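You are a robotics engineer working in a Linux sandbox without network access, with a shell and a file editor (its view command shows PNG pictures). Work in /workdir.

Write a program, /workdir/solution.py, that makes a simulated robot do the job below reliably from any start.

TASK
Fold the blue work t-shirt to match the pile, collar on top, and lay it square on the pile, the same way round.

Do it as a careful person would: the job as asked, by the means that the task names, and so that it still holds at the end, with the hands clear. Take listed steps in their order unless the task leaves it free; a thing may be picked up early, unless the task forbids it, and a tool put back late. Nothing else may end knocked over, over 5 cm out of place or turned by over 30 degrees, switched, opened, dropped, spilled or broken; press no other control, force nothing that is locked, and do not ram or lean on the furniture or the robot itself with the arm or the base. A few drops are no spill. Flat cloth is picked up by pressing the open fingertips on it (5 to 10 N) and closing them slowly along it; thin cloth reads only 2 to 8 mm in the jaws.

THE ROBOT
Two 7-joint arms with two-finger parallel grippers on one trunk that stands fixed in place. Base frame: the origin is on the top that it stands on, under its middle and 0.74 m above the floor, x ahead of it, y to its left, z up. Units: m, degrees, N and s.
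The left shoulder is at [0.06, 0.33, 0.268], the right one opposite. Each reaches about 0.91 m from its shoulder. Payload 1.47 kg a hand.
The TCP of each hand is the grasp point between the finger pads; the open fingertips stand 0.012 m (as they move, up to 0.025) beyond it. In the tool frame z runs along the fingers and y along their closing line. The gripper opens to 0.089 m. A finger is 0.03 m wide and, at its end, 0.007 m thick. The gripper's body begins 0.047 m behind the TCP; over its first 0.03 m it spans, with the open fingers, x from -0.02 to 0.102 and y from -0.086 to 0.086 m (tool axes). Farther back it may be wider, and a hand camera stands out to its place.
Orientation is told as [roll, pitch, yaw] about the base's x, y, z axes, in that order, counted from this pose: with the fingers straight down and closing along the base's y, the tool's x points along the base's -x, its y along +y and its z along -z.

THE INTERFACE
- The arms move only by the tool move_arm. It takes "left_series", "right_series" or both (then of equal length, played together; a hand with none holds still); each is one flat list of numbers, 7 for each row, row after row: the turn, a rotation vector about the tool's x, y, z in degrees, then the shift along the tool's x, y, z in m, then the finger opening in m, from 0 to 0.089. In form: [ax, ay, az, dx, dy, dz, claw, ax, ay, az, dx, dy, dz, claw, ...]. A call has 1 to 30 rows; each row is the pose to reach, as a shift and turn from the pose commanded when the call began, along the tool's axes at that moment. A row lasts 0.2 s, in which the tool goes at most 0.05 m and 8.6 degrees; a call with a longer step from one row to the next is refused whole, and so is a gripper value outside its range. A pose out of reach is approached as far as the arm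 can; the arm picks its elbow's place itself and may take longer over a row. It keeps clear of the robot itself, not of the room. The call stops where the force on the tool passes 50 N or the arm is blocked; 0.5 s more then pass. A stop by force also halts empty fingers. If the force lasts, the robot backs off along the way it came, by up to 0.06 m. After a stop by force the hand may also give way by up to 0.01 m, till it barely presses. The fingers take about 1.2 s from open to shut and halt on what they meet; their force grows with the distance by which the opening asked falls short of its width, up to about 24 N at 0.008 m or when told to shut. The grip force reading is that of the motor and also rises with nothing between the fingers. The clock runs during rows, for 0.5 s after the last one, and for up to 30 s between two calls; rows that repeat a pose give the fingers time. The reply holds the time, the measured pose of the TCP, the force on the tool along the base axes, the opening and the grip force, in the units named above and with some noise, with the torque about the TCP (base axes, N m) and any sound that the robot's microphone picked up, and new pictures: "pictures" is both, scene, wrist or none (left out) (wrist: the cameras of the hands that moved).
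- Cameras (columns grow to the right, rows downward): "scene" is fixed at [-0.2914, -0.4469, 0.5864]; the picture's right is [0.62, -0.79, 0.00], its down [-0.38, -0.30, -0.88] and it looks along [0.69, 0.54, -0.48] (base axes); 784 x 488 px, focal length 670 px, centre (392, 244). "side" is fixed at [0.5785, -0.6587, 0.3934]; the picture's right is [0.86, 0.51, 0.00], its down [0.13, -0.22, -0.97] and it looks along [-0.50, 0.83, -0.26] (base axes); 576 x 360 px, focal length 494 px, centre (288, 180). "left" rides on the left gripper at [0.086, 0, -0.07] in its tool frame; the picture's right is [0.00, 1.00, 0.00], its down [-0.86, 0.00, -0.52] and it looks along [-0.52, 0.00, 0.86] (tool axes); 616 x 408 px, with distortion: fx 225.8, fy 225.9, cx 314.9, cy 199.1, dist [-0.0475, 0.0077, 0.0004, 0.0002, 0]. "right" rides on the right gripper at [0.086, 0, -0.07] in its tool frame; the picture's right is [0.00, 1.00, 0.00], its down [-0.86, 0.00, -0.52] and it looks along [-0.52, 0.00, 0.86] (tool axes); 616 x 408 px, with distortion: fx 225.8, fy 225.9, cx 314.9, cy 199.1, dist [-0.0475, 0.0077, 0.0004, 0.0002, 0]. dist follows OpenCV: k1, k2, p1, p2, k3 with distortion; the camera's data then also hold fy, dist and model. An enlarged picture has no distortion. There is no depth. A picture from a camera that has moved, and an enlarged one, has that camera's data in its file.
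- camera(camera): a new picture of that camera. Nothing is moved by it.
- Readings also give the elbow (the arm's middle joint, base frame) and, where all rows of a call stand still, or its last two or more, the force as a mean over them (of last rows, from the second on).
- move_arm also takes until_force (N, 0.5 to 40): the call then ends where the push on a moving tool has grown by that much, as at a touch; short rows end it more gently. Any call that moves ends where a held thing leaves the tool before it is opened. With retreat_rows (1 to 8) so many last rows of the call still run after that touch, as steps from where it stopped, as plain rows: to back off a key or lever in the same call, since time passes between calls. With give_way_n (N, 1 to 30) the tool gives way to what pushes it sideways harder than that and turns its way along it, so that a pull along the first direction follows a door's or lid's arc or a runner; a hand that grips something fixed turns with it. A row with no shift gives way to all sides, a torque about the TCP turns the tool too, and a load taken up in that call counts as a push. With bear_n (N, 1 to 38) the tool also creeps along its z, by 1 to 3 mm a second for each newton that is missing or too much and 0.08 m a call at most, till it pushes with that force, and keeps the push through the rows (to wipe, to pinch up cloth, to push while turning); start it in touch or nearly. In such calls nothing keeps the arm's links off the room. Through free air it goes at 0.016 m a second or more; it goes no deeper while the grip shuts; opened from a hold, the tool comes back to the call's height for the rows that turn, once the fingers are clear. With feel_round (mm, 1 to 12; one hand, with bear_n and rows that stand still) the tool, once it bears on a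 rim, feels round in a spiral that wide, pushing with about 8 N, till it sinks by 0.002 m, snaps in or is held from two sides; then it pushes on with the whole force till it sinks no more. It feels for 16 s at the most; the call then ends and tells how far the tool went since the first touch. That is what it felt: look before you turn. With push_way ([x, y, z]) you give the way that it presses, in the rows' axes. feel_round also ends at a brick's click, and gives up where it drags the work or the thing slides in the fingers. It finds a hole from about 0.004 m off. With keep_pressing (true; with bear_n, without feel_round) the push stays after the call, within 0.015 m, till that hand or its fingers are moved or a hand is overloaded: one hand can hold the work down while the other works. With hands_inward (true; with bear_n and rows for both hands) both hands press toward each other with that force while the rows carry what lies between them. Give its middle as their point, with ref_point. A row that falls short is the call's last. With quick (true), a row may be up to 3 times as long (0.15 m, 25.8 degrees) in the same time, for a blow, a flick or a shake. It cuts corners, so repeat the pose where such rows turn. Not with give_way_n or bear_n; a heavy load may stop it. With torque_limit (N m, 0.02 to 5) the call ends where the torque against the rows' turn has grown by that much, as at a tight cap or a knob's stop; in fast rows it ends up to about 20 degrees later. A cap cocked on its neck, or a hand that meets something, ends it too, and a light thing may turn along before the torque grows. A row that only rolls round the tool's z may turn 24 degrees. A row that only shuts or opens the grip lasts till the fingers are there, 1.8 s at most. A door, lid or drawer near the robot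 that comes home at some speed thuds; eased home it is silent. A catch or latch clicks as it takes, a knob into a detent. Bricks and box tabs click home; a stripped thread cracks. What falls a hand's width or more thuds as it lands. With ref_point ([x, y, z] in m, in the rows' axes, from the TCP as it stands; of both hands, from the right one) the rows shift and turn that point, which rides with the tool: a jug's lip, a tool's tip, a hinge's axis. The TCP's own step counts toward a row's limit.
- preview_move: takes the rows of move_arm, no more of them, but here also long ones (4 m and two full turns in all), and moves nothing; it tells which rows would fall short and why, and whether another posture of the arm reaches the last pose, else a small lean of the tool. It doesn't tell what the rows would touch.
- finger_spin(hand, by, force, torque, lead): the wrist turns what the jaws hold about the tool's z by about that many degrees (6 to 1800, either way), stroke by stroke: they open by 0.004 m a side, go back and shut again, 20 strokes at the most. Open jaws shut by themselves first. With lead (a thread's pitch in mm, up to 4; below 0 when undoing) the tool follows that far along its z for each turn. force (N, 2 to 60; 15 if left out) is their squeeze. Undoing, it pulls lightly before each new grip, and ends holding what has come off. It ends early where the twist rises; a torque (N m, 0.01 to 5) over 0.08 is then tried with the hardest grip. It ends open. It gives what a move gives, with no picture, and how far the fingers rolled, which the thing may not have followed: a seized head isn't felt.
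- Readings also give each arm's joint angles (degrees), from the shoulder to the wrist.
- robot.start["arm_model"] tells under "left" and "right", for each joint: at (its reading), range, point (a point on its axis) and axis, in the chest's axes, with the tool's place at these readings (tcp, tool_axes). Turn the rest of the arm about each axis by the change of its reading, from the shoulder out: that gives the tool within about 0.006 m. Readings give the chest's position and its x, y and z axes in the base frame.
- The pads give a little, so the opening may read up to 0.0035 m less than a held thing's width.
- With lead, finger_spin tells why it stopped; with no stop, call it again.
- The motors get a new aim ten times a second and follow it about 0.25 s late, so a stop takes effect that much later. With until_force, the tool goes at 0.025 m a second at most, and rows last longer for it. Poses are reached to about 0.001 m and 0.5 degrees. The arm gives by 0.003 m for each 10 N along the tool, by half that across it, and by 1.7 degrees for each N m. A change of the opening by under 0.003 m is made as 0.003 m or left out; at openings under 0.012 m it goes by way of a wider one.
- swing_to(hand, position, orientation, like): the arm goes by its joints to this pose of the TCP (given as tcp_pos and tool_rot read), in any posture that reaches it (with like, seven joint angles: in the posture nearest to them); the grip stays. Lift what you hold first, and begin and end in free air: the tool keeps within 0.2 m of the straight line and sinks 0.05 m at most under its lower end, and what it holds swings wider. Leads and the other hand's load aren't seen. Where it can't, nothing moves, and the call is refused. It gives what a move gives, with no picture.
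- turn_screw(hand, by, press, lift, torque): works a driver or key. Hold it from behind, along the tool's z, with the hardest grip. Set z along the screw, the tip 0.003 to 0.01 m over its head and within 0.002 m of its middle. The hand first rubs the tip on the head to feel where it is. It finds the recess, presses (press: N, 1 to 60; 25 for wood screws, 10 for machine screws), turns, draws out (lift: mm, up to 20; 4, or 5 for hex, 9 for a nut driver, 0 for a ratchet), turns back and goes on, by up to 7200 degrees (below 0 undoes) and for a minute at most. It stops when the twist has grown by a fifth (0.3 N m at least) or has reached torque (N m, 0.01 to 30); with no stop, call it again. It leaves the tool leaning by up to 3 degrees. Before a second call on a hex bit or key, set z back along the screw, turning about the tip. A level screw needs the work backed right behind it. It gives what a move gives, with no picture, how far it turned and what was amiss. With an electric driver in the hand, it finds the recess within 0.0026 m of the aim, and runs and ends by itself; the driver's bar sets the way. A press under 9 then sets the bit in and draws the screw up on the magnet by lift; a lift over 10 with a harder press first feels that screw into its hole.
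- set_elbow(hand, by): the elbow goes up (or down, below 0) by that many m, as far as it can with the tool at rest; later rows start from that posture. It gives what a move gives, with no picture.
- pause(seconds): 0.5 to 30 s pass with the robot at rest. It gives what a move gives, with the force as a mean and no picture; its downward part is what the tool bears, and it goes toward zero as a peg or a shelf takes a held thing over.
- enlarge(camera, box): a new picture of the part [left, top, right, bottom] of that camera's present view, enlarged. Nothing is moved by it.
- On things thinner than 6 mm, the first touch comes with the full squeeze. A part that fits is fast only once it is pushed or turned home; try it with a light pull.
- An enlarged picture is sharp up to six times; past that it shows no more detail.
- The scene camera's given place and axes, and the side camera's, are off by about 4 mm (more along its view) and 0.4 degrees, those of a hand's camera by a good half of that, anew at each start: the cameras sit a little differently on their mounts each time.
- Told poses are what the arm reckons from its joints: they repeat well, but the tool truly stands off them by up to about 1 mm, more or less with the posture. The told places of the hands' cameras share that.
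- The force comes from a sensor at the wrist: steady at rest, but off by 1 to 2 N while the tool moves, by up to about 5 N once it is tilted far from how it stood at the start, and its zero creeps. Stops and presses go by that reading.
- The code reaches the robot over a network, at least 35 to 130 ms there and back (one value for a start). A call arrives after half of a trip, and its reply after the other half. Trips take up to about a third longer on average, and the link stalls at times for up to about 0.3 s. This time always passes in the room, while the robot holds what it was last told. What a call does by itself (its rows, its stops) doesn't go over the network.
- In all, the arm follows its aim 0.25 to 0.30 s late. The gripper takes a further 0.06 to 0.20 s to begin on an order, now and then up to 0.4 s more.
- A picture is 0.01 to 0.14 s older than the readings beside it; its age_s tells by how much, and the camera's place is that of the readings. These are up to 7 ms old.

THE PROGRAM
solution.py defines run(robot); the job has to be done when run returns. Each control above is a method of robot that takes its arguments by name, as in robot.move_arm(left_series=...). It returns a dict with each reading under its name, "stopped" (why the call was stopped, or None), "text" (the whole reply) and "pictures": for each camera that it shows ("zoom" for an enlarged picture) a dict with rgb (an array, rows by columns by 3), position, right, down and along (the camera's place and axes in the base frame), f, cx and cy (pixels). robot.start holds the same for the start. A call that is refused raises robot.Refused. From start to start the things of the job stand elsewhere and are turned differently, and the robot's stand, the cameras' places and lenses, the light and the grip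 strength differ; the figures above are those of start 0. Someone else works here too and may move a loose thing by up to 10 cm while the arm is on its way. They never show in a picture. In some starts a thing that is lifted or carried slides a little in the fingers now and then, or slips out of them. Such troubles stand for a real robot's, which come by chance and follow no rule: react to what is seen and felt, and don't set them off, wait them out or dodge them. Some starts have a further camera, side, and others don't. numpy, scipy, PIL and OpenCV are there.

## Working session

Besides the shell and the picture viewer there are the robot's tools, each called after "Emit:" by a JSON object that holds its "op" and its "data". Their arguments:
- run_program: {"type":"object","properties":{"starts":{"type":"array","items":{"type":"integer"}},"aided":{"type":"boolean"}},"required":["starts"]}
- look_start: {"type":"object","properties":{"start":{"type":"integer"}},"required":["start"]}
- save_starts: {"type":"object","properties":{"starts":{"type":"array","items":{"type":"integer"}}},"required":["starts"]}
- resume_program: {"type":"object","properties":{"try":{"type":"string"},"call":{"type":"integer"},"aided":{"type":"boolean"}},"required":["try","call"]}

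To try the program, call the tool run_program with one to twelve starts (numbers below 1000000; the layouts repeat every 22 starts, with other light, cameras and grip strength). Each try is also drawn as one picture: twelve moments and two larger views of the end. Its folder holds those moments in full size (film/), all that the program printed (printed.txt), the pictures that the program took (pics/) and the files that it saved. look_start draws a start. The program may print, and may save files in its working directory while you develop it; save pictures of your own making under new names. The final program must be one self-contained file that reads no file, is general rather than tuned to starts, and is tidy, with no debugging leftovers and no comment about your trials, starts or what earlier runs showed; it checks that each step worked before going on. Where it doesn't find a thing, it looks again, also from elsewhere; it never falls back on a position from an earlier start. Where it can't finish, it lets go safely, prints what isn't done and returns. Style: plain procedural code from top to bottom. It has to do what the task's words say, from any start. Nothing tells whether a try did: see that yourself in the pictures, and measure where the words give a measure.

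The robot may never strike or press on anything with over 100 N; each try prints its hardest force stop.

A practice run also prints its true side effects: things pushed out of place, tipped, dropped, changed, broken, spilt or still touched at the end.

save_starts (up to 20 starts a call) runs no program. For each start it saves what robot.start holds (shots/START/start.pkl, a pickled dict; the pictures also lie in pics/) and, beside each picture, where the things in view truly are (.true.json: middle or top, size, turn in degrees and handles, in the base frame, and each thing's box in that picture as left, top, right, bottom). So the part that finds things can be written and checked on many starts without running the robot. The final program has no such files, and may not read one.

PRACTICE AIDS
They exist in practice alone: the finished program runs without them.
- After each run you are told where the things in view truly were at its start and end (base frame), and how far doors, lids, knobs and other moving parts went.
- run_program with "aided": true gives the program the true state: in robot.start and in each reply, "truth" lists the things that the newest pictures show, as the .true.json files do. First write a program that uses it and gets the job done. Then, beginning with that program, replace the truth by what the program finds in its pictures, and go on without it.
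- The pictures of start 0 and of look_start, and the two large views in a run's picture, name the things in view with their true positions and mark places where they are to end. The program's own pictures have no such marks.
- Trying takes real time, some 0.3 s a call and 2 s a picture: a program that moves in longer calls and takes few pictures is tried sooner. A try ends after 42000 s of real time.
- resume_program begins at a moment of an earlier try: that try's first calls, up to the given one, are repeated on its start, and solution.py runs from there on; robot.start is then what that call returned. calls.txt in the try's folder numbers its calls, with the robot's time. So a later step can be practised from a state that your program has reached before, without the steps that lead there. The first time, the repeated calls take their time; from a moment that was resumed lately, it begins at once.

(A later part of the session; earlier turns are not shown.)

```bash
cd /workdir && cat src/e_route.py
```

```text
# ---------------------------------------------------------------- routes for two hands with the shirt

HOVER = 0.13

# The side folds run this far from the shirt's middle. The strip is narrower than the pile, as it spreads on the way there.
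FOLD_ASIDE = 0.129
# A side fold is held this far from the shoulder's edge and from the hem, with about this span between the hands.
SHOULDER_INSET, HEM_INSET, SPAN = 0.024, 0.055, 0.57
# The strip is held this far from its middle. Held wider, its sides swing out; held closer, its collar buckles.
CREASE_ASIDE = 0.063

# The ways that lay the hem open, as (ahead, height, widest spread), by where the shirt is held.
FROM_SLEEVES = [(-0.035, 0.56, 0.65), (0.085, 0.43, 0.63), (0.185, 0.32, 0.61), (0.21, 0.21, 0.56), (0.175, 0.08, 0.5)]
FROM_SHOULDERS = [(-0.045, 0.62, 0.56), (0.0, 0.5, 0.56), (0.19, 0.3, 0.53), (0.24, 0.2, 0.52), (0.24, 0.08, 0.5)]


def free_room(places, overhang):
    """How far places lie from the pile, the robot's feet and a line that far beyond the table's edges."""
    room = np.minimum(overhang - outside(KNOWN["table"], TABLE, places), outside(KNOWN["pile"], FOLDED - 0.03, places) - 0.01)
    for x, y, _, radius in STAND_BALLS[STAND_BALLS[:, 2] < 0.15]:
        room = np.minimum(room, np.linalg.norm(places - (x, y), axis=-1) - radius + 0.01)
    return room


def places_for(outline, stations, ahead, count, overhang=0.0):
    """Good frames, pointing roughly to the bearing ahead, for laying cloth down; each with a cost.

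    The outline of the cloth is given for the frame's left half, the stations of the hands as pairs.
    """
    spots, step, half = GRID[::3, ::3], 3 * CELL, 80
    room = np.float32(free_room(spots, overhang))
    inside = room > 0
    found = []
    for off in range(-60, 61, 5):
        corners = np.int32(np.round(from_frame((0, 0, ahead + off), mirrored(outline)) / step + half))
        shape = cv2.fillConvexPoly(np.zeros((2 * half + 1,) * 2, np.uint8), cv2.convexHull(corners), 1).T
        gaps = cv2.erode(room, shape)[inside]
        frames = np.c_[spots[inside], np.full(len(gaps), ahead + off)]
        hands = left_first(from_frame(frames[:, None, None], np.reshape(stations, (-1, 2, 2))))
        reach, to_other = (np.linalg.norm(hands - KNOWN["shoulders"][::order], axis=-1) for order in (1, -1))
        strain = ((0.21 / np.minimum(reach, to_other)) ** 4 + (reach / 0.62) ** 8
                  + (np.maximum(0.05 - outside(KNOWN["pile"], FOLDED, hands), 0) / 0.02) ** 2
                  + (np.maximum(0.09 - looked_up(KNOWN["space"], hands), 0) / 0.03) ** 2)
        costs = (np.maximum(0.04 - gaps, 0) / 0.017) ** 3 + strain.sum((1, 2)) + (off / 35) ** 2
        found.append((costs.min(), off, frames[costs.argmin()]))
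    chosen = []
    for cost, _, frame in sorted(found):
        if all(abs(frame[2] - other[2]) >= 20 and cost < least + 8 for least, other in chosen):
            chosen.append((cost, frame))
    return chosen[:count]


def hands_at(frame, ahead, spread):
    """Places for the two hands, side by side across a frame."""
    return left_first(from_frame(frame, mirrored([(ahead, spread / 2)])))


def left_first(points):
    return np.take_along_axis(points, np.argsort(-points[..., 1:], -2), -2)


def stop(points, height, grips, firmness):
    """Aims for both hands. A grip is a facing, counted from the line from the right hand to the left, and a lean."""
    line = bearing(points[0] - points[1])
    return np.array([aim((*point, height + 0.017 * np.sin(np.radians(abs(lean)))), line + turn, firmness, lean)
                     for point, (turn, lean) in zip(points, grips)])


def upright_grips(*facings):
    return itertools.product([(facing, 0) for facing in facings], repeat=2)


def part_way(first, last, share):
    """Two hands' places on the way between two pairs of places; they turn so that the arms don't cross."""
    lines = np.array([first[0] - first[1], last[0] - last[1]])
    shares = np.array([1 - share, share])
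    line = heading(90 + shares @ wrapped(bearing(lines) - 90)) * (shares @ np.linalg.norm(lines, axis=1))
    return shares @ [first.mean(0), last.mean(0)] + np.outer([0.5, -0.5], line)


def route(price, points, grips, pinching, lift, frame, slack, lay, hem, berths=(0.22, 0.22)):
    """The aims for the legs of one handling: down to two points, up through (share of the way, height)
    to a slack spread, apart, along a frame through (ahead, height, widest spread), and away.

    The hem then lies toward the given bearing. On the way up each shoulder is given a berth by its
    own hand and by the other.
    """
    laid = [(hands_at(frame, ahead, spread), height) for ahead, height, spread in [(*lay[0][:2], slack), *lay]]
    lifted = [(part_way(points, laid[0][0], share), height) for share, height in lift]
    for (pair, height), side in itertools.product(lifted, (0, 1)):
        ways = np.linspace(pair[side], pair[1 - side], 9) - KNOWN["shoulders"][side]
        lacks = np.linspace(*berths, 9) / np.linalg.norm(ways, axis=1) - 1
        pair += ways[lacks.argmax()] * max(lacks.max(), 0) * min(height / 0.3, 1)
    legs = {"hover": [stop(points, HOVER, grips, LEAVING)],
            "down": [stop(points, height, grips, pinching) for height in (0.06, 0.008)],
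            "lift": [stop(*each, grips, CARRYING) for each in lifted] + [stop(*laid[0], grips, LAYING)],
            "apart": [stop(*laid[1], grips, LAYING)],
            "lay": [stop(*each, grips, LAYING) for each in laid[2:]],
            "away": [stop(laid[-1][0], laid[-1][1] + 0.1, grips, LEAVING)]}
    return {"price": price, "hem": wrapped(hem), "aims": legs}


def solved(route, guess, rounds):
    """A route made into a plan, with a cost and with postures for each leg, improved from a guess at them."""
    cost, run = solve(np.concatenate(list(route["aims"].values())), guess, rounds)
    legs = np.split(run, np.cumsum([len(aims) for aims in route["aims"].values()]))
    taken = as_followed(run)
    clash, drift = crowding(taken, 0), np.abs(taken[::4] - run).max()
    cost += route["price"] + crowding(taken, 1) / 3 + 5 * clash + max(drift - 5, 0) / 2
    return dict(route, **dict(zip(route["aims"], legs)), run=run, cost=cost, clash=clash)


def ranked(routes, tries, keep=4):
    """The best plans for some routes, each of which has a price; the best first.

    Each further try takes the best plan for one of the better routes and begins it with one arm held differently.
    While the best plan is poor, up to four times as many tries are made.
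    """
    def distinct(plans):
        kept = []
        for plan in sorted(plans, key=lambda plan: plan["cost"]):
            if all(np.abs(plan["run"] - other["run"]).max() > 30 for other in kept):
                kept.append(plan)
        return kept

    plans = distinct(solved(each, first_guess(np.concatenate(list(each["aims"].values()))), 8) for each in routes)
    for number in range(1, 4 * tries + 1):
        leaders = [plan for rank, plan in enumerate(plans) if all(plan["aims"] is not other["aims"] for other in plans[:rank])]
        plan = leaders[(RANDOM.geometric(0.3) - 1) % len(leaders)]
        aims, side = np.concatenate(list(plan["aims"].values())), RANDOM.integers(2)
        posture = plan["run"][0].copy()
        posture[side] = first_guess(aims[:1])[0, side] + RANDOM.normal(0, [25, 10, 40, 5, 30, 15, 30])
        plans = distinct(plans + [solved(plan, tracked(aims, posture), 8)])
        if number % tries == 0:
            plans = distinct(plans + [solved(plan, plan["run"], 40) for plan in plans[:keep]])
            if plans[0]["cost"] < plans[0]["price"] + 50:
                break
    return plans[:keep]


def sleeve_routes(ends, ahead, lay):
    """Routes for laying the hem open along that way, with the collar roughly toward the bearing ahead."""
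    _, height, spread = lay[0]
    lift = [(0.12, 0.13), (0.35, 0.27), (0.6, 0.4), (0.85, height - 0.06)]
    outline = [(-0.075, 0.24), (0.14, 0.29), (0.2, 0.26), (0.305, 0.1)]
    stations = mirrored([(-0.04, 0.3), (0, 0.215), (0.17, 0.3), (0.21, 0.25)])
    slack = min(np.linalg.norm(ends[0] - ends[1]), spread - 0.1)
    return [route(price, left_first(ends), grips, PLUCKING, lift, frame, slack, lay, frame[2] + 180)
            for price, frame in places_for(outline, stations, ahead, 2)
            for grips in upright_grips(0, -90, 180)]


def hem_routes(corners, ahead):
    """Routes for laying the shirt flat, with a pleat to shorten it and the hem roughly toward the bearing ahead."""
    lift = [(0.05, 0.14), (0.2, 0.30), (0.45, 0.46), (0.72, 0.61)]
    lay = [(-0.01, 0.695, 0.44)] + [(ahead, height, 0.423) for ahead, height in [
        (0.1, 0.555), (0.195, 0.44), (0.24, 0.39), (0.088, 0.235), (0.215, 0.13), (0.298, 0.048), (0.321, 0.014)]]
    outline = [(-0.01, 0.07), (0.075, 0.2), (0.14, 0.28), (0.23, 0.3), (0.375, 0.24)]
    stations = mirrored([(0.02, 0.215), (0.1, 0.215), (0.32, 0.215)])
    slack = min(np.linalg.norm(corners[0] - corners[1]), 0.39)
    return [route(price, left_first(corners), grips, PLUCKING, lift, frame, slack, lay, frame[2])
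            for price, frame in places_for(outline, stations, ahead, 3, 0.01)
            for grips in upright_grips(ahead + 135, ahead + 45)]


def strip_routes(fold_lines, doubts):
    """Routes for the side folds from the ends (shoulder, hem) of the left and the right fold line.

    Each line comes with a doubt whether its shoulder lies flat.
    """
    lift = [(0.05, 0.13), (0.25, 0.27), (0.5, 0.38), (0.75, 0.46)]
    lay = [(ahead, height, SPAN + 0.02) for ahead, height in [(0.09, 0.507), (-0.032, 0.372), (-0.118, 0.312), (-0.139, 0.253),
                                                              (-0.012, 0.141), (0.048, 0.076), (0.106, 0.018)]]
    outline = [(-SPAN / 2 - 0.035, 0.13), (SPAN / 2 + 0.015, 0.13), (SPAN / 2 + 0.045, 0.07)]
    stations = [((SPAN / 2, aside), (-SPAN / 2, aside)) for aside in (-FOLD_ASIDE, 0, FOLD_ASIDE)] + [mirrored([(-0.03, 0.13)])]
    strips = sorted((price + onward_cost(moved(strip, (-0.04, 0))), tuple(strip))
                    for collar in (90, -90) for price, strip in places_for(outline, stations, collar, 3, 0.03))
    return [dict(route(price + 60 * doubt ** 3, line if strip[2] > 0 else line[::-1], grips, PINCHING, lift,
                       moved(strip, (0, 0), turn), SPAN - 0.04, lay, strip[2] + 180), doubt=doubt)
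            for price, strip in strips[:3] for turn, line, doubt in zip((90, -90), fold_lines, doubts)
            for grips in upright_grips(0, 180)]


def pile_routes(crease):
    """Routes onto the pile from the frame in the middle of the strip's crease.

    The collar is let down beyond the pile, as far as the arms allow, and is drawn smooth over the pile's edge.
    The hands twist the strip into one arch for that, and pinch with leans that will not push its sides in.
    Where the reach of the far hand is short, it holds the strip nearer to the edge, and lower, which swings the
    collar away from it. Where it has reach to spare, its lean does so, and it holds the strip higher.
    """
    pile, far = KNOWN["pile"], 1 - pile_side()
    (ahead, aside), (near_ahead, near_aside) = to_frame(pile, KNOWN["shoulders"][[far, 1 - far]])
    beyond = abs(aside) - np.sqrt(max(0.89 ** 2 - (abs(ahead) + 0.16) ** 2, 0))
    hold, short = np.clip(beyond, CREASE_ASIDE, 0.085), np.clip(beyond - 0.085, 0, 0.02) * (ahead < 0)
    holds = np.sign(aside) * np.where(np.arange(2) == far, hold, -CREASE_ASIDE)
    touch = np.clip(ahead + np.sqrt(max(0.905 ** 2 - (abs(aside) - hold - short) ** 2, 0)), 0.155, 0.215)
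    if abs(near_aside) < FOLDED[1] / 2:
        touch = min(touch, abs(near_ahead) - 0.12)
    lift = [(0, 0.2), (0.08, 0.37), (0.28, 0.425), (0.48, 0.425), (0.67, 0.425), (0.84, 0.425)]
    lay = [(along, PILE_HEIGHT + height, np.ptp(holds) + 0.01) for along, height in
           [(0.006 - touch, 0.355), (-touch, 0.33), (0.028 - touch, 0.27), (0.02 - touch / 2, 0.21), (0.025, 0.15),
            (0.08, 0.1), (0.11, 0.06), (0.132, 0.04), (0.15, 0.025)]]
    spare = np.interp(beyond, (-0.12, -0.04), (1, 0))
    far_lean, near_lean = np.interp(beyond, (-0.1, 0.03), (25, 45)), 10 * (1 - spare)
    far_grips = [(180 * (1 - far), far_lean)] + [(180 * far, -far_lean)] * int(spare)
    near_grips = [(180 * far, near_lean), (180 * (1 - far), -near_lean)]
    routes = [route(0, from_frame(crease, np.c_[[0, 0], holds]), grips, PINCHING, lift, moved(pile, (0, holds.mean()), 180),
                    np.ptp(holds) - 0.01, lay, pile[2] + 180, (0.26, 0.16))
              for grips in itertools.product(*[far_grips if side == far else near_grips for side in (0, 1)])]
    shift = (short + 0.008 * spare) * heading(pile[2] + 90 * np.sign(aside))
    dip = (short + hold - CREASE_ASIDE) / 4 - 0.004 * spare
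    landing = [(*shift, -dip if side == far else dip, (22 - 8 * spare) * np.sign(holds[side])) for side in (0, 1)]
    for each in routes:
        for aims in each["aims"]["lift"][-1:] + each["aims"]["apart"] + each["aims"]["lay"]:
            share = np.interp(aims[:, 2].min() - PILE_HEIGHT, (0.1, 0.27), (0, 1))
            aims[:, :4] += np.multiply(landing, share)
            aims[1 - far, [2, 4]] -= 0.0003 * near_lean, aims[1 - far, 4]
            aims[:, 5:] = ARCHING
    return routes


def pile_side():
    """The arm that stands nearer to the pile."""
    return np.linalg.norm(KNOWN["shoulders"] - KNOWN["pile"][:2], axis=1).argmin()


def onward_cost(crease):
    """How hard it would be to bring a strip with that crease over the pile."""
    routes = [dict(each, aims={leg: each["aims"][leg] for leg in ("hover", "down", "lift")}) for each in pile_routes(crease)]
    return ranked(routes, 8, 2)[0]["cost"]
```

```bash
cd /workdir && cat src/f_steps.py; cat dev/log.py; cat tools/build.sh
```

```text
# ---------------------------------------------------------------- looking round

# The lean and the outward turn of the resting hands for one look after another.
LOOKS = ((5, 0), (30, 0), (20, 45))


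def overview(look):
    withdraw()
    swing(posture_for(rest_aims(*look)))
    return hand_pictures()


def look_for_shirt(height):
    """Pictures from above the table and the cells that the shirt covers."""
    pictures = []
    for look in LOOKS:
        pictures += overview(look)
        cloth = find_shirt(pictures, height)
        if cloth is not None:
            return pictures, cloth
    raise Setback("the shirt is not to be seen on the table", survey)


def view_of_pile():
    """A picture from straight above the pile."""
    side, aims = pile_side(), rest_aims()
    way = KNOWN["pile"][:2] - KNOWN["shoulders"][side]
    reach = max(np.linalg.norm(way) - 0.06, 0.315)
    aims[side] = aim((*KNOWN["shoulders"][side] + reach * heading(bearing(way)), 0.49), bearing(way), EXACT, min(90 * reach - 22, 18))
    set_out(posture_for(aims))
    return hand_pictures([side])


def measure_pile():
    """Take the pile's place and turn anew, from the print on its top shirt."""
    pictures = view_of_pile()
    KNOWN["space"] = np.maximum(KNOWN["space"], find_space(pictures))
    inner = depth_in(ndimage.binary_fill_holes(blue_map(pictures, GRID, PILE_HEIGHT) > BLUE)) > 0.03
    for _ in range(3):
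        lettering = find_print(pictures, inner & (outside(KNOWN["pile"], FOLDED, GRID) < -0.015), PILE_HEIGHT)
        if lettering is None:
            raise Setback("the pile is not where it was", survey)
        KNOWN["pile"] = moved(lettering, (LETTERING_BEHIND, 0))


# ---------------------------------------------------------------- the parts of a handling

def approach(plans, cloth):
    """Hover over the cloth for the best plan that the robot finds in reach; gives that plan."""
    for plan in plans:
        if plan["clash"] < 3:
            set_out(plan["run"][0])
            if shortfall(plan["run"][1:]) < 0.003:
                break
    else:
        raise Setback("the arms do not reach")
    for side, picture in enumerate(hand_pictures()):
        near = np.linalg.norm(GRID - plan["aims"]["down"][-1][side, :2], axis=-1) < 0.08
        tint = blueness(picture, GRID[near], 0.008)
        if np.where(cloth[near], tint < WOOD, tint > BLUE).sum() > 0.25 * np.isfinite(tint).sum():
            raise Setback("the shirt has been moved")
    return plan


def take(plan, opening, least):
    """Pinch the cloth and lift it; the jaws must read that width at least, which tells how many layers they have."""
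    KNOWN.update(jaws=opening, plan=plan)
    follow(plan["down"], 0.02)
    pinch(opening)
    check_grip(least)
    for postures in plan["lift"][:1], plan["lift"][1:]:
        follow(postures)
        check_grip(0.0015)


def draw_taut(plan):
    """Part the hands till the cloth pulls, and fit the rest of the plan to that spread."""
    slack, wide = (np.subtract(*plan["aims"][leg][-1][:, :3]) for leg in ("lift", "apart"))
    across, reserve = wide / np.linalg.norm(wide), np.linalg.norm(wide - slack)
    rows = np.zeros((2, 16, 7))
    for side, sign in enumerate((0.5, -0.5)):
        rows[side, :, 3:6] = np.linspace(0, sign * reserve * across @ pose_now(side)[1], 17)[1:]
    call("move_arm", left_series=rows[0].ravel().tolist(), right_series=rows[1].ravel().tolist(), until_force=3)
    check_grip(0.001)
    left, right = (held_point(place + FINGERTIP * axes[:, 2], axes) for place, axes in map(pose_now, (0, 1)))
    spread = (left - right) @ across - reserve / 7
    aims = np.concatenate([plan["aims"][leg] for leg in ("apart", "apart", "lay", "away")])
    excess = np.maximum((aims[:, 0, :3] - aims[:, 1, :3]) @ across - spread, 0)
    aims[:, :, :3] -= excess[:, None, None] * [across / 2, -across / 2]
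    guess = np.concatenate([[readings("joint angles")] * 2, plan["lay"], plan["away"]])
    run = solve(aims, guess, 15, np.arange(len(aims))[:, None] > 0)[1]
    plan.update(lay=run[2:-1], away=run[-1:])


def allow_for_roll(plan):
    """Fingers that point the way they go wind some cloth round their tips, so they must go less far."""
    aims, way = np.array(plan["aims"]["lay"]), heading(plan["hem"])
    for side in (0, 1):
        fingers = arm_chain(side, plan["lay"][:, side])[3][:, :2, 2]
        aims[:, side, :2] -= 0.03 * np.outer(np.maximum(fingers @ way, 0), way)
    plan["aims"]["lay"] = aims


def lay_down(plan, pace=0.04):
    follow(plan["lay"][:3], pace)
    follow(plan["lay"][3:], pace)
    check_grip(0.001)
    set_jaws([0.035])
    KNOWN.update(plan=None, hem=plan["hem"], spread_out=True)
    follow(plan["away"])


def stand_back():
    """Take the cloth back to where it was pinched and let go of it."""
    plan, KNOWN["plan"] = KNOWN["plan"], None
    if plan is None:
        return
    run = np.concatenate([plan["lift"], plan["lay"]])
    if tips_now()[:, 2].min() > 0.04:
        reached = np.linalg.norm(tips_of(run) - tips_now(), axis=-1).sum(1).argmin()
        for posture in *run[:reached][::-1], plan["down"].mean(0):
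            follow(posture[None])
    set_jaws([0.035])
    follow(plan["hover"])


# ---------------------------------------------------------------- the steps

def survey():
    """Find the table and the pile."""
    swing(posture_for(rest_aims()))
    pictures = hand_pictures()
    for look in LOOKS[1:]:
        pictures += overview(look)
        table, contrast = find_table(pictures)
        pile, filled = find_pile(pictures)
        if contrast > 0.1 and filled > 0.82:
            break
    else:
        raise Setback("the table or the pile is not to be seen")
    KNOWN.update(table=table, pile=pile, hem=0 if abs(pile[2]) > 90 else 180, spread_out=False, back_up=False)
    KNOWN["space"] = find_space(pictures)
    measure_pile()


def open_hem():
    """Hang the shirt from its sleeves and lay it down with its hem open."""
    _, cloth = look_for_shirt(0.012)
    ahead = 180 if (abs(KNOWN["hem"]) < 90) != KNOWN["back_up"] else 0
    if KNOWN["spread_out"]:
        routes = sleeve_routes(just_inside(cloth, corners_toward(cloth, KNOWN["hem"] + 180)), ahead, FROM_SHOULDERS)
    else:
        routes = sleeve_routes(just_inside(cloth, far_ends(cloth)), ahead, FROM_SLEEVES)
    plan = approach(ranked(routes, 30), cloth)
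    take(plan, 0.045, 0.0015)
    draw_taut(plan)
    lay_down(plan)
    KNOWN["back_up"] = False


def lay_flat():
    """Hang the shirt from its hem and lay it down flat."""
    _, cloth = look_for_shirt(0.004)
    corners = corners_toward(cloth, KNOWN["hem"])
    if not 0.2 < np.linalg.norm(corners[0] - corners[1]) < SHIRT_WIDTH + 0.04:
        raise Setback("the hem's corners are not to be seen", open_hem)
    hem = wrapped(bearing(corners[0] - corners[1]) - 90)
    points = corners - (0.04 + 0.006 * min(KNOWN["retries"], 2)) * heading(hem + np.array([45, -45]))
    plan = approach(ranked(hem_routes(points, 0 if abs(hem) < 90 else 180), 15), cloth)
    take(plan, 0.05, 0.0025)
    draw_taut(plan)
    lay_down(plan)


def fold_line(pictures, cloth, waist, sign):
    """The ends of the left (1) or the right (-1) side fold, and the doubt whether that shoulder lies flat: not above 1."""
    neck, misfit = find_shoulder(cloth, waist[2], sign)
    shoulder = edge_along(cloth, from_frame(neck, (-0.1, 0.94 * sign * FOLD_ASIDE)), neck[2]) - SHOULDER_INSET * heading(neck[2])
    hem = edge_along(cloth, from_frame(waist, (0, sign * FOLD_ASIDE)), waist[2] + 180) + HEM_INSET * heading(waist[2])
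    return np.array([shoulder, hem]), max(misfit / 0.004, creases(pictures, cloth, shoulder) / 0.016)


def fold_sides():
    """Fold both sides of the shirt under it."""
    pictures, cloth = look_for_shirt(0.004)
    corners = corners_toward(cloth, KNOWN["hem"])
    collar = bearing(corners[0] - corners[1]) + 90
    sides = np.array([edge_along(cloth, corners.mean(0) + HEM_INSET * heading(collar), collar + turn) for turn in (90, -90)])
    if abs(np.linalg.norm(sides[0] - sides[1]) - SHIRT_WIDTH) > 0.06:
        raise Setback("the hem does not lie open", open_hem)
    lines, doubts = zip(*[fold_line(pictures, cloth, (*sides.mean(0), collar), sign) for sign in (1, -1)])
    plans = ranked(strip_routes(lines, doubts), 30)
    if plans[0]["doubt"] > 1 + 0.3 * KNOWN["retries"] or plans[0]["clash"] > 1:
        raise Setback("no shoulder lies flat and in reach", open_hem)
    plan = approach(plans, cloth)
    take(plan, 0.06, 0.0025)
    draw_taut(plan)
    lay_down(plan)


def lay_on_pile():
    """Halve the shirt and lay it on the pile."""
    measure_pile()
    pictures, cloth = look_for_shirt(0.008)
    lettering = find_print(pictures, depth_in(cloth) > 0.02, 0.012)
    if lettering is None:
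        KNOWN["back_up"] = np.ptp(GRID[cloth] @ heading(KNOWN["hem"])) > SHIRT_LENGTH - 0.08
        raise Setback("the print is not on top", lay_flat)
    sides = np.array([[edge_along(cloth, from_frame(lettering, (ahead, 0)), lettering[2] + turn) for turn in (90, -90)]
                      for ahead in np.linspace(-0.3, 0.14, 12)])
    if np.abs(np.linalg.norm(sides[:, 0] - sides[:, 1], axis=1) - 2 * FOLD_ASIDE).max() > 0.05:
        raise Setback("the sides are not folded evenly", lay_flat)
    slope, aside = np.polyfit(*to_frame(lettering, sides.mean(1)).T, 1)
    crease = moved(moved(lettering, (0, aside), np.degrees(slope)), (-0.108, 0))
    plan = approach(ranked(pile_routes(crease), 60), cloth)
    take(plan, 0.07, 0.0025)
    allow_for_roll(plan)
    draw_taut(plan)
    lay_down(plan, 0.02)


def flaw_on_pile():
    """What is amiss with the shirt on the pile, if anything."""
    pile, pictures = KNOWN["pile"], view_of_pile()
    withdraw()
    lettering = find_print(pictures, outside(pile, FOLDED, GRID) < -0.02, PILE_HEIGHT + 0.03)
    if lettering is None:
        return "its print is not on top"
    patches = ndimage.label(ndimage.binary_opening(blue_map(pictures, GRID, PILE_HEIGHT + 0.01) > BLUE, iterations=2))[0]
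    stack = GRID[patches == np.median(patches[outside(pile, FOLDED, GRID) < 0])]
    overhang = outside(pile, FOLDED + 0.01, stack).max()
    shift = np.abs(to_frame(pile, from_frame(lettering, (LETTERING_BEHIND, 0)))).max()
    turn = abs(wrapped(lettering[2] - pile[2]))
    if overhang > 0.025 or shift > 0.03 or turn > 10:
        return f"it hangs over by {overhang:.3f} m, and its print is {shift:.3f} m and {turn:.0f} degrees off"
    return None


def check_pile():
    """Check that the folded shirt lies square on the pile."""
    flaw = flaw_on_pile()
    if flaw:
        print(f"Not done: the shirt does not lie square on the pile; {flaw}.")


def begin(robot):
    chest = np.array(robot.start["chest position"])
    arms = [{name: np.array(value, float) for name, value in robot.start["arm_model"][hand].items()} for hand in HANDS]
    KNOWN.update(robot=robot, reply=robot.start, chest=chest, arms=arms, jaws=WIDE_OPEN, plan=None,
                 shoulders=np.array([(chest + arm["point"][0])[:2] for arm in arms]),
                 space=np.ones(GRID.shape[:2]), pile=np.array([9.0, 9.0, 0.0]))
    for side, mirror in enumerate((1, -1)):
        upright = arm_chain(side, np.zeros((1, 7)))[1][0, RIDES_ON]
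        arms[side]["balls"] = np.einsum("bji,bj->bi", upright, ARM_BALLS[:, 1:4] * [1, mirror, 1])


def run(robot):
    begin(robot)
    steps = [survey, open_hem, lay_flat, fold_sides, lay_on_pile, check_pile]
    done, setbacks = 0, []
    while done < len(steps) and len(setbacks) < 7:
        try:
            stand_back()
            KNOWN["retries"] = setbacks.count(done)
            steps[done]()
            done += 1
        except (Setback, robot.Refused) as setback:
            print(f"Setback in {steps[done].__name__}: {setback.args[0]}")
            setbacks.append(done)
            done = min([done] + [steps.index(step) for step in setback.args[1:] if step in steps])
    if done < len(steps):
        stand_back()
        withdraw()
        print("Not done:", *[step.__doc__ for step in steps[done:]])


# ================= development wrapper
import builtins, pickle, time, traceback
DEV = {"n": 0, "calls": 0, "step": ""}
np.set_printoptions(linewidth=200, suppress=True, precision=3)

def log(*a):
    with open("log.txt", "a") as f:
        builtins.print("[%d %.0f]" % (DEV["calls"], KNOWN["reply"]["time"]), *a, file=f)

def keep(p, name, truth=None):
    DEV["n"] += 1
    q = dict(p); q["truth"] = truth; q["rgb"] = cv2.imencode(".png", p["rgb"])[1]
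    q["known"] = {k: KNOWN.get(k) for k in ("table", "pile")}
    pickle.dump(q, open("s%03d_%s_%s.pkl" % (DEV["n"], DEV["step"], name), "wb"))

_call = call
def call(control, **a):
    try:
        r = _call(control, **a)
    except Exception as e:
        DEV["calls"] += 1
        log("REFUSED", control, a.get("hand"), np.round(a.get("like", 0)), str(e)[:300]); raise
    DEV["calls"] += 1
    if r.get("stopped"): log("  stop", r["stopped"][:60]) if "until_force" in a else log("STOPPED", control, r["stopped"], *readings("joint angles").round())
    for k in r:
        if "reach" in k or "short" in k: log("  !!", control, k, str(r[k])[:400])
        if "sound" in k and r[k]: log("  sound", r[k])
    if control in ("camera", "enlarge"):
        for k, p in r["pictures"].items():
            keep(p, DEV.get("tag", "") + k + ("T" if p["position"][2] > 0.53 and k in HANDS and KNOWN["jaws"] > .08 else ""), r.get("truth"))
    return r

def snap(tag):
    DEV["tag"] = tag + "_"
    for c in DEV["cams"]: call("camera", camera=c)
    DEV["tag"] = ""

def wrap(name, before=None, after=None):
    f = globals()[name]
    def g(*a, **k):
        if before: before(*a, **k)
        t = time.process_time(); r = f(*a, **k); DEV["dt"] = time.process_time() - t
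        if after: after(r, *a, **k)
        return r
    g.__name__ = name; g.__doc__ = f.__doc__
    globals()[name] = g

def _tips(): return np.array([p + FINGERTIP * R[:, 2] for p, R in map(pose_now, (0, 1))])

def _followed(r, postures, *a, **k):
    if not len(postures): return
    want = np.array([arm_chain(i, postures[-1:, i])[2][0] for i in (0, 1)])
    log(" at", *_tips(), "err", np.linalg.norm(_tips() - want, axis=1), "dq", np.abs(readings("joint angles") - postures[-1]).max(1).round(), "w", readings("gripper_width") * 1000, "F", np.linalg.norm(readings("ft_force"), axis=1).round())
    if KNOWN["jaws"] < 0.01 and 0.21 < _tips()[0, 2] < 0.36: snap("z%02d" % (100 * _tips()[0, 2]))
wrap("follow", after=_followed)
wrap("pinch", after=lambda r, *a, **k: log(" pinched", *_tips(), readings("gripper_width") * 1000))
wrap("ranked", after=lambda r, routes, tries, keep=4: keep > 2 and log(" plans", len(routes), "%.1fs" % DEV["dt"], [round(p['cost']) for p in r], "price %.0f" % r[0]['price'], r[0]['hem'], r[0]['aims'].get('away',[np.zeros((2,3))])[0][:,:2].ravel()))
for _n in ("find_table", "find_pile", "find_print", "just_inside", "corners_toward", "find_shoulder", "creases", "shortfall"):
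    wrap(_n, after=lambda r, *a, _n=_n, **k: log(" ", _n, str(r).replace("\n", "")))

def zoom(cam, centre, size, tag):
    p = _call("camera", camera=cam)["pictures"][cam]; DEV["calls"] += 1
    r = np.array(centre) - p["position"]; d = r @ p["along"]
    x, y = r @ p["right"] / d, r @ p["down"] / d; k = p.get("dist", [0, 0]); q = x * x + y * y; s = 1 + q * (k[0] + q * k[1])
    u, v, h = p["cx"] + p["f"] * x * s, p["cy"] + p["f"] * y * s, p["f"] * size / d; H, W = p["rgb"].shape[:2]
    box = [int(max(u - h, 0)), int(max(v - h, 0)), int(min(u + h, W)), int(min(v + h, H))]
    if d > 0 and box[2] - box[0] > 30 and box[3] - box[1] > 30:
        DEV["tag"] = tag + cam + "_"; call("enlarge", camera=cam, box=box); DEV["tag"] = ""

def _packed(r, *a):
    if DEV["step"] == "check_pile":
        for cam in list(HANDS) + DEV["cams"]: zoom(cam, [*KNOWN["pile"][:2], .07], .27, "pack")
wrap("view_of_pile", after=_packed)
wrap("way_up", after=lambda r, *a, **k: crowding(as_followed(r), 0.4) > 0.3 and log("  way crowded", round(crowding(as_followed(r), 0.4), 1), round(crowding(as_followed(r), 0), 1)))
def _lean(): return np.array([np.degrees(np.arccos(-pose_now(i)[1][2, 2])) for i in (0, 1)]).round()
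def _spread(): return np.linalg.norm(np.subtract(*[held_point(p + FINGERTIP * R[:, 2], R) for p, R in map(pose_now, (0, 1))]))
def _taut(r, plan):
    log(" taut %.3f -> %.3f" % (DEV["slack"], _spread()), "lean", _lean(), "w", readings("gripper_width") * 1000, "dF", np.linalg.norm(readings("ft_force") - DEV["F"], axis=1).round(1)); snap("z%02d" % (100 * _tips()[0, 2]))
wrap("draw_taut", lambda p: DEV.update(slack=_spread(), F=readings("ft_force")), _taut)

def _enter(n):
    def f(*a, **k):
        DEV["step"] = n
        log("==", n, a, "wall %d" % (time.time() - DEV["t0"]))
        pickle.dump(({k: v for k, v in KNOWN.items() if k not in ("robot", "reply", "space", "plan")}, np.float16(KNOWN["space"]), a), open("known_%d.pk" % DEV["calls"], "wb"))
    return f
for _n in [n for n in ("survey", "open_hem", "lay_flat", "fold_sides", "lay_on_pile", "check_pile", "recover") if n in globals()]:
    wrap(_n, _enter(_n), lambda r, *a, _n=_n, **k: log("   ->", _n, r))

def print(*a): builtins.print(*a); log("PRINT", *a)
_run = run
def run(robot):
    DEV["t0"] = time.time()
    DEV["cams"] = [c for c in ("scene", "side") if c in robot.start["pictures"]] or ["scene"]
    KNOWN["reply"] = robot.start
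    try:
        globals().get("experiment", _run)(robot)
    except Exception:
        log(traceback.format_exc())
    log("END wall %d" % (time.time() - DEV["t0"]))
cd /workdir; cat src/*.py > /tmp/main.py
if [ "$1" = final ]; then cp /tmp/main.py solution.py; else cat /tmp/main.py dev/log.py $@ > solution.py; fi
python3 -m pyflakes solution.py 2>/dev/null; python3 -c "import solution" && wc -l /tmp/main.py; rm -rf __pycache__
```

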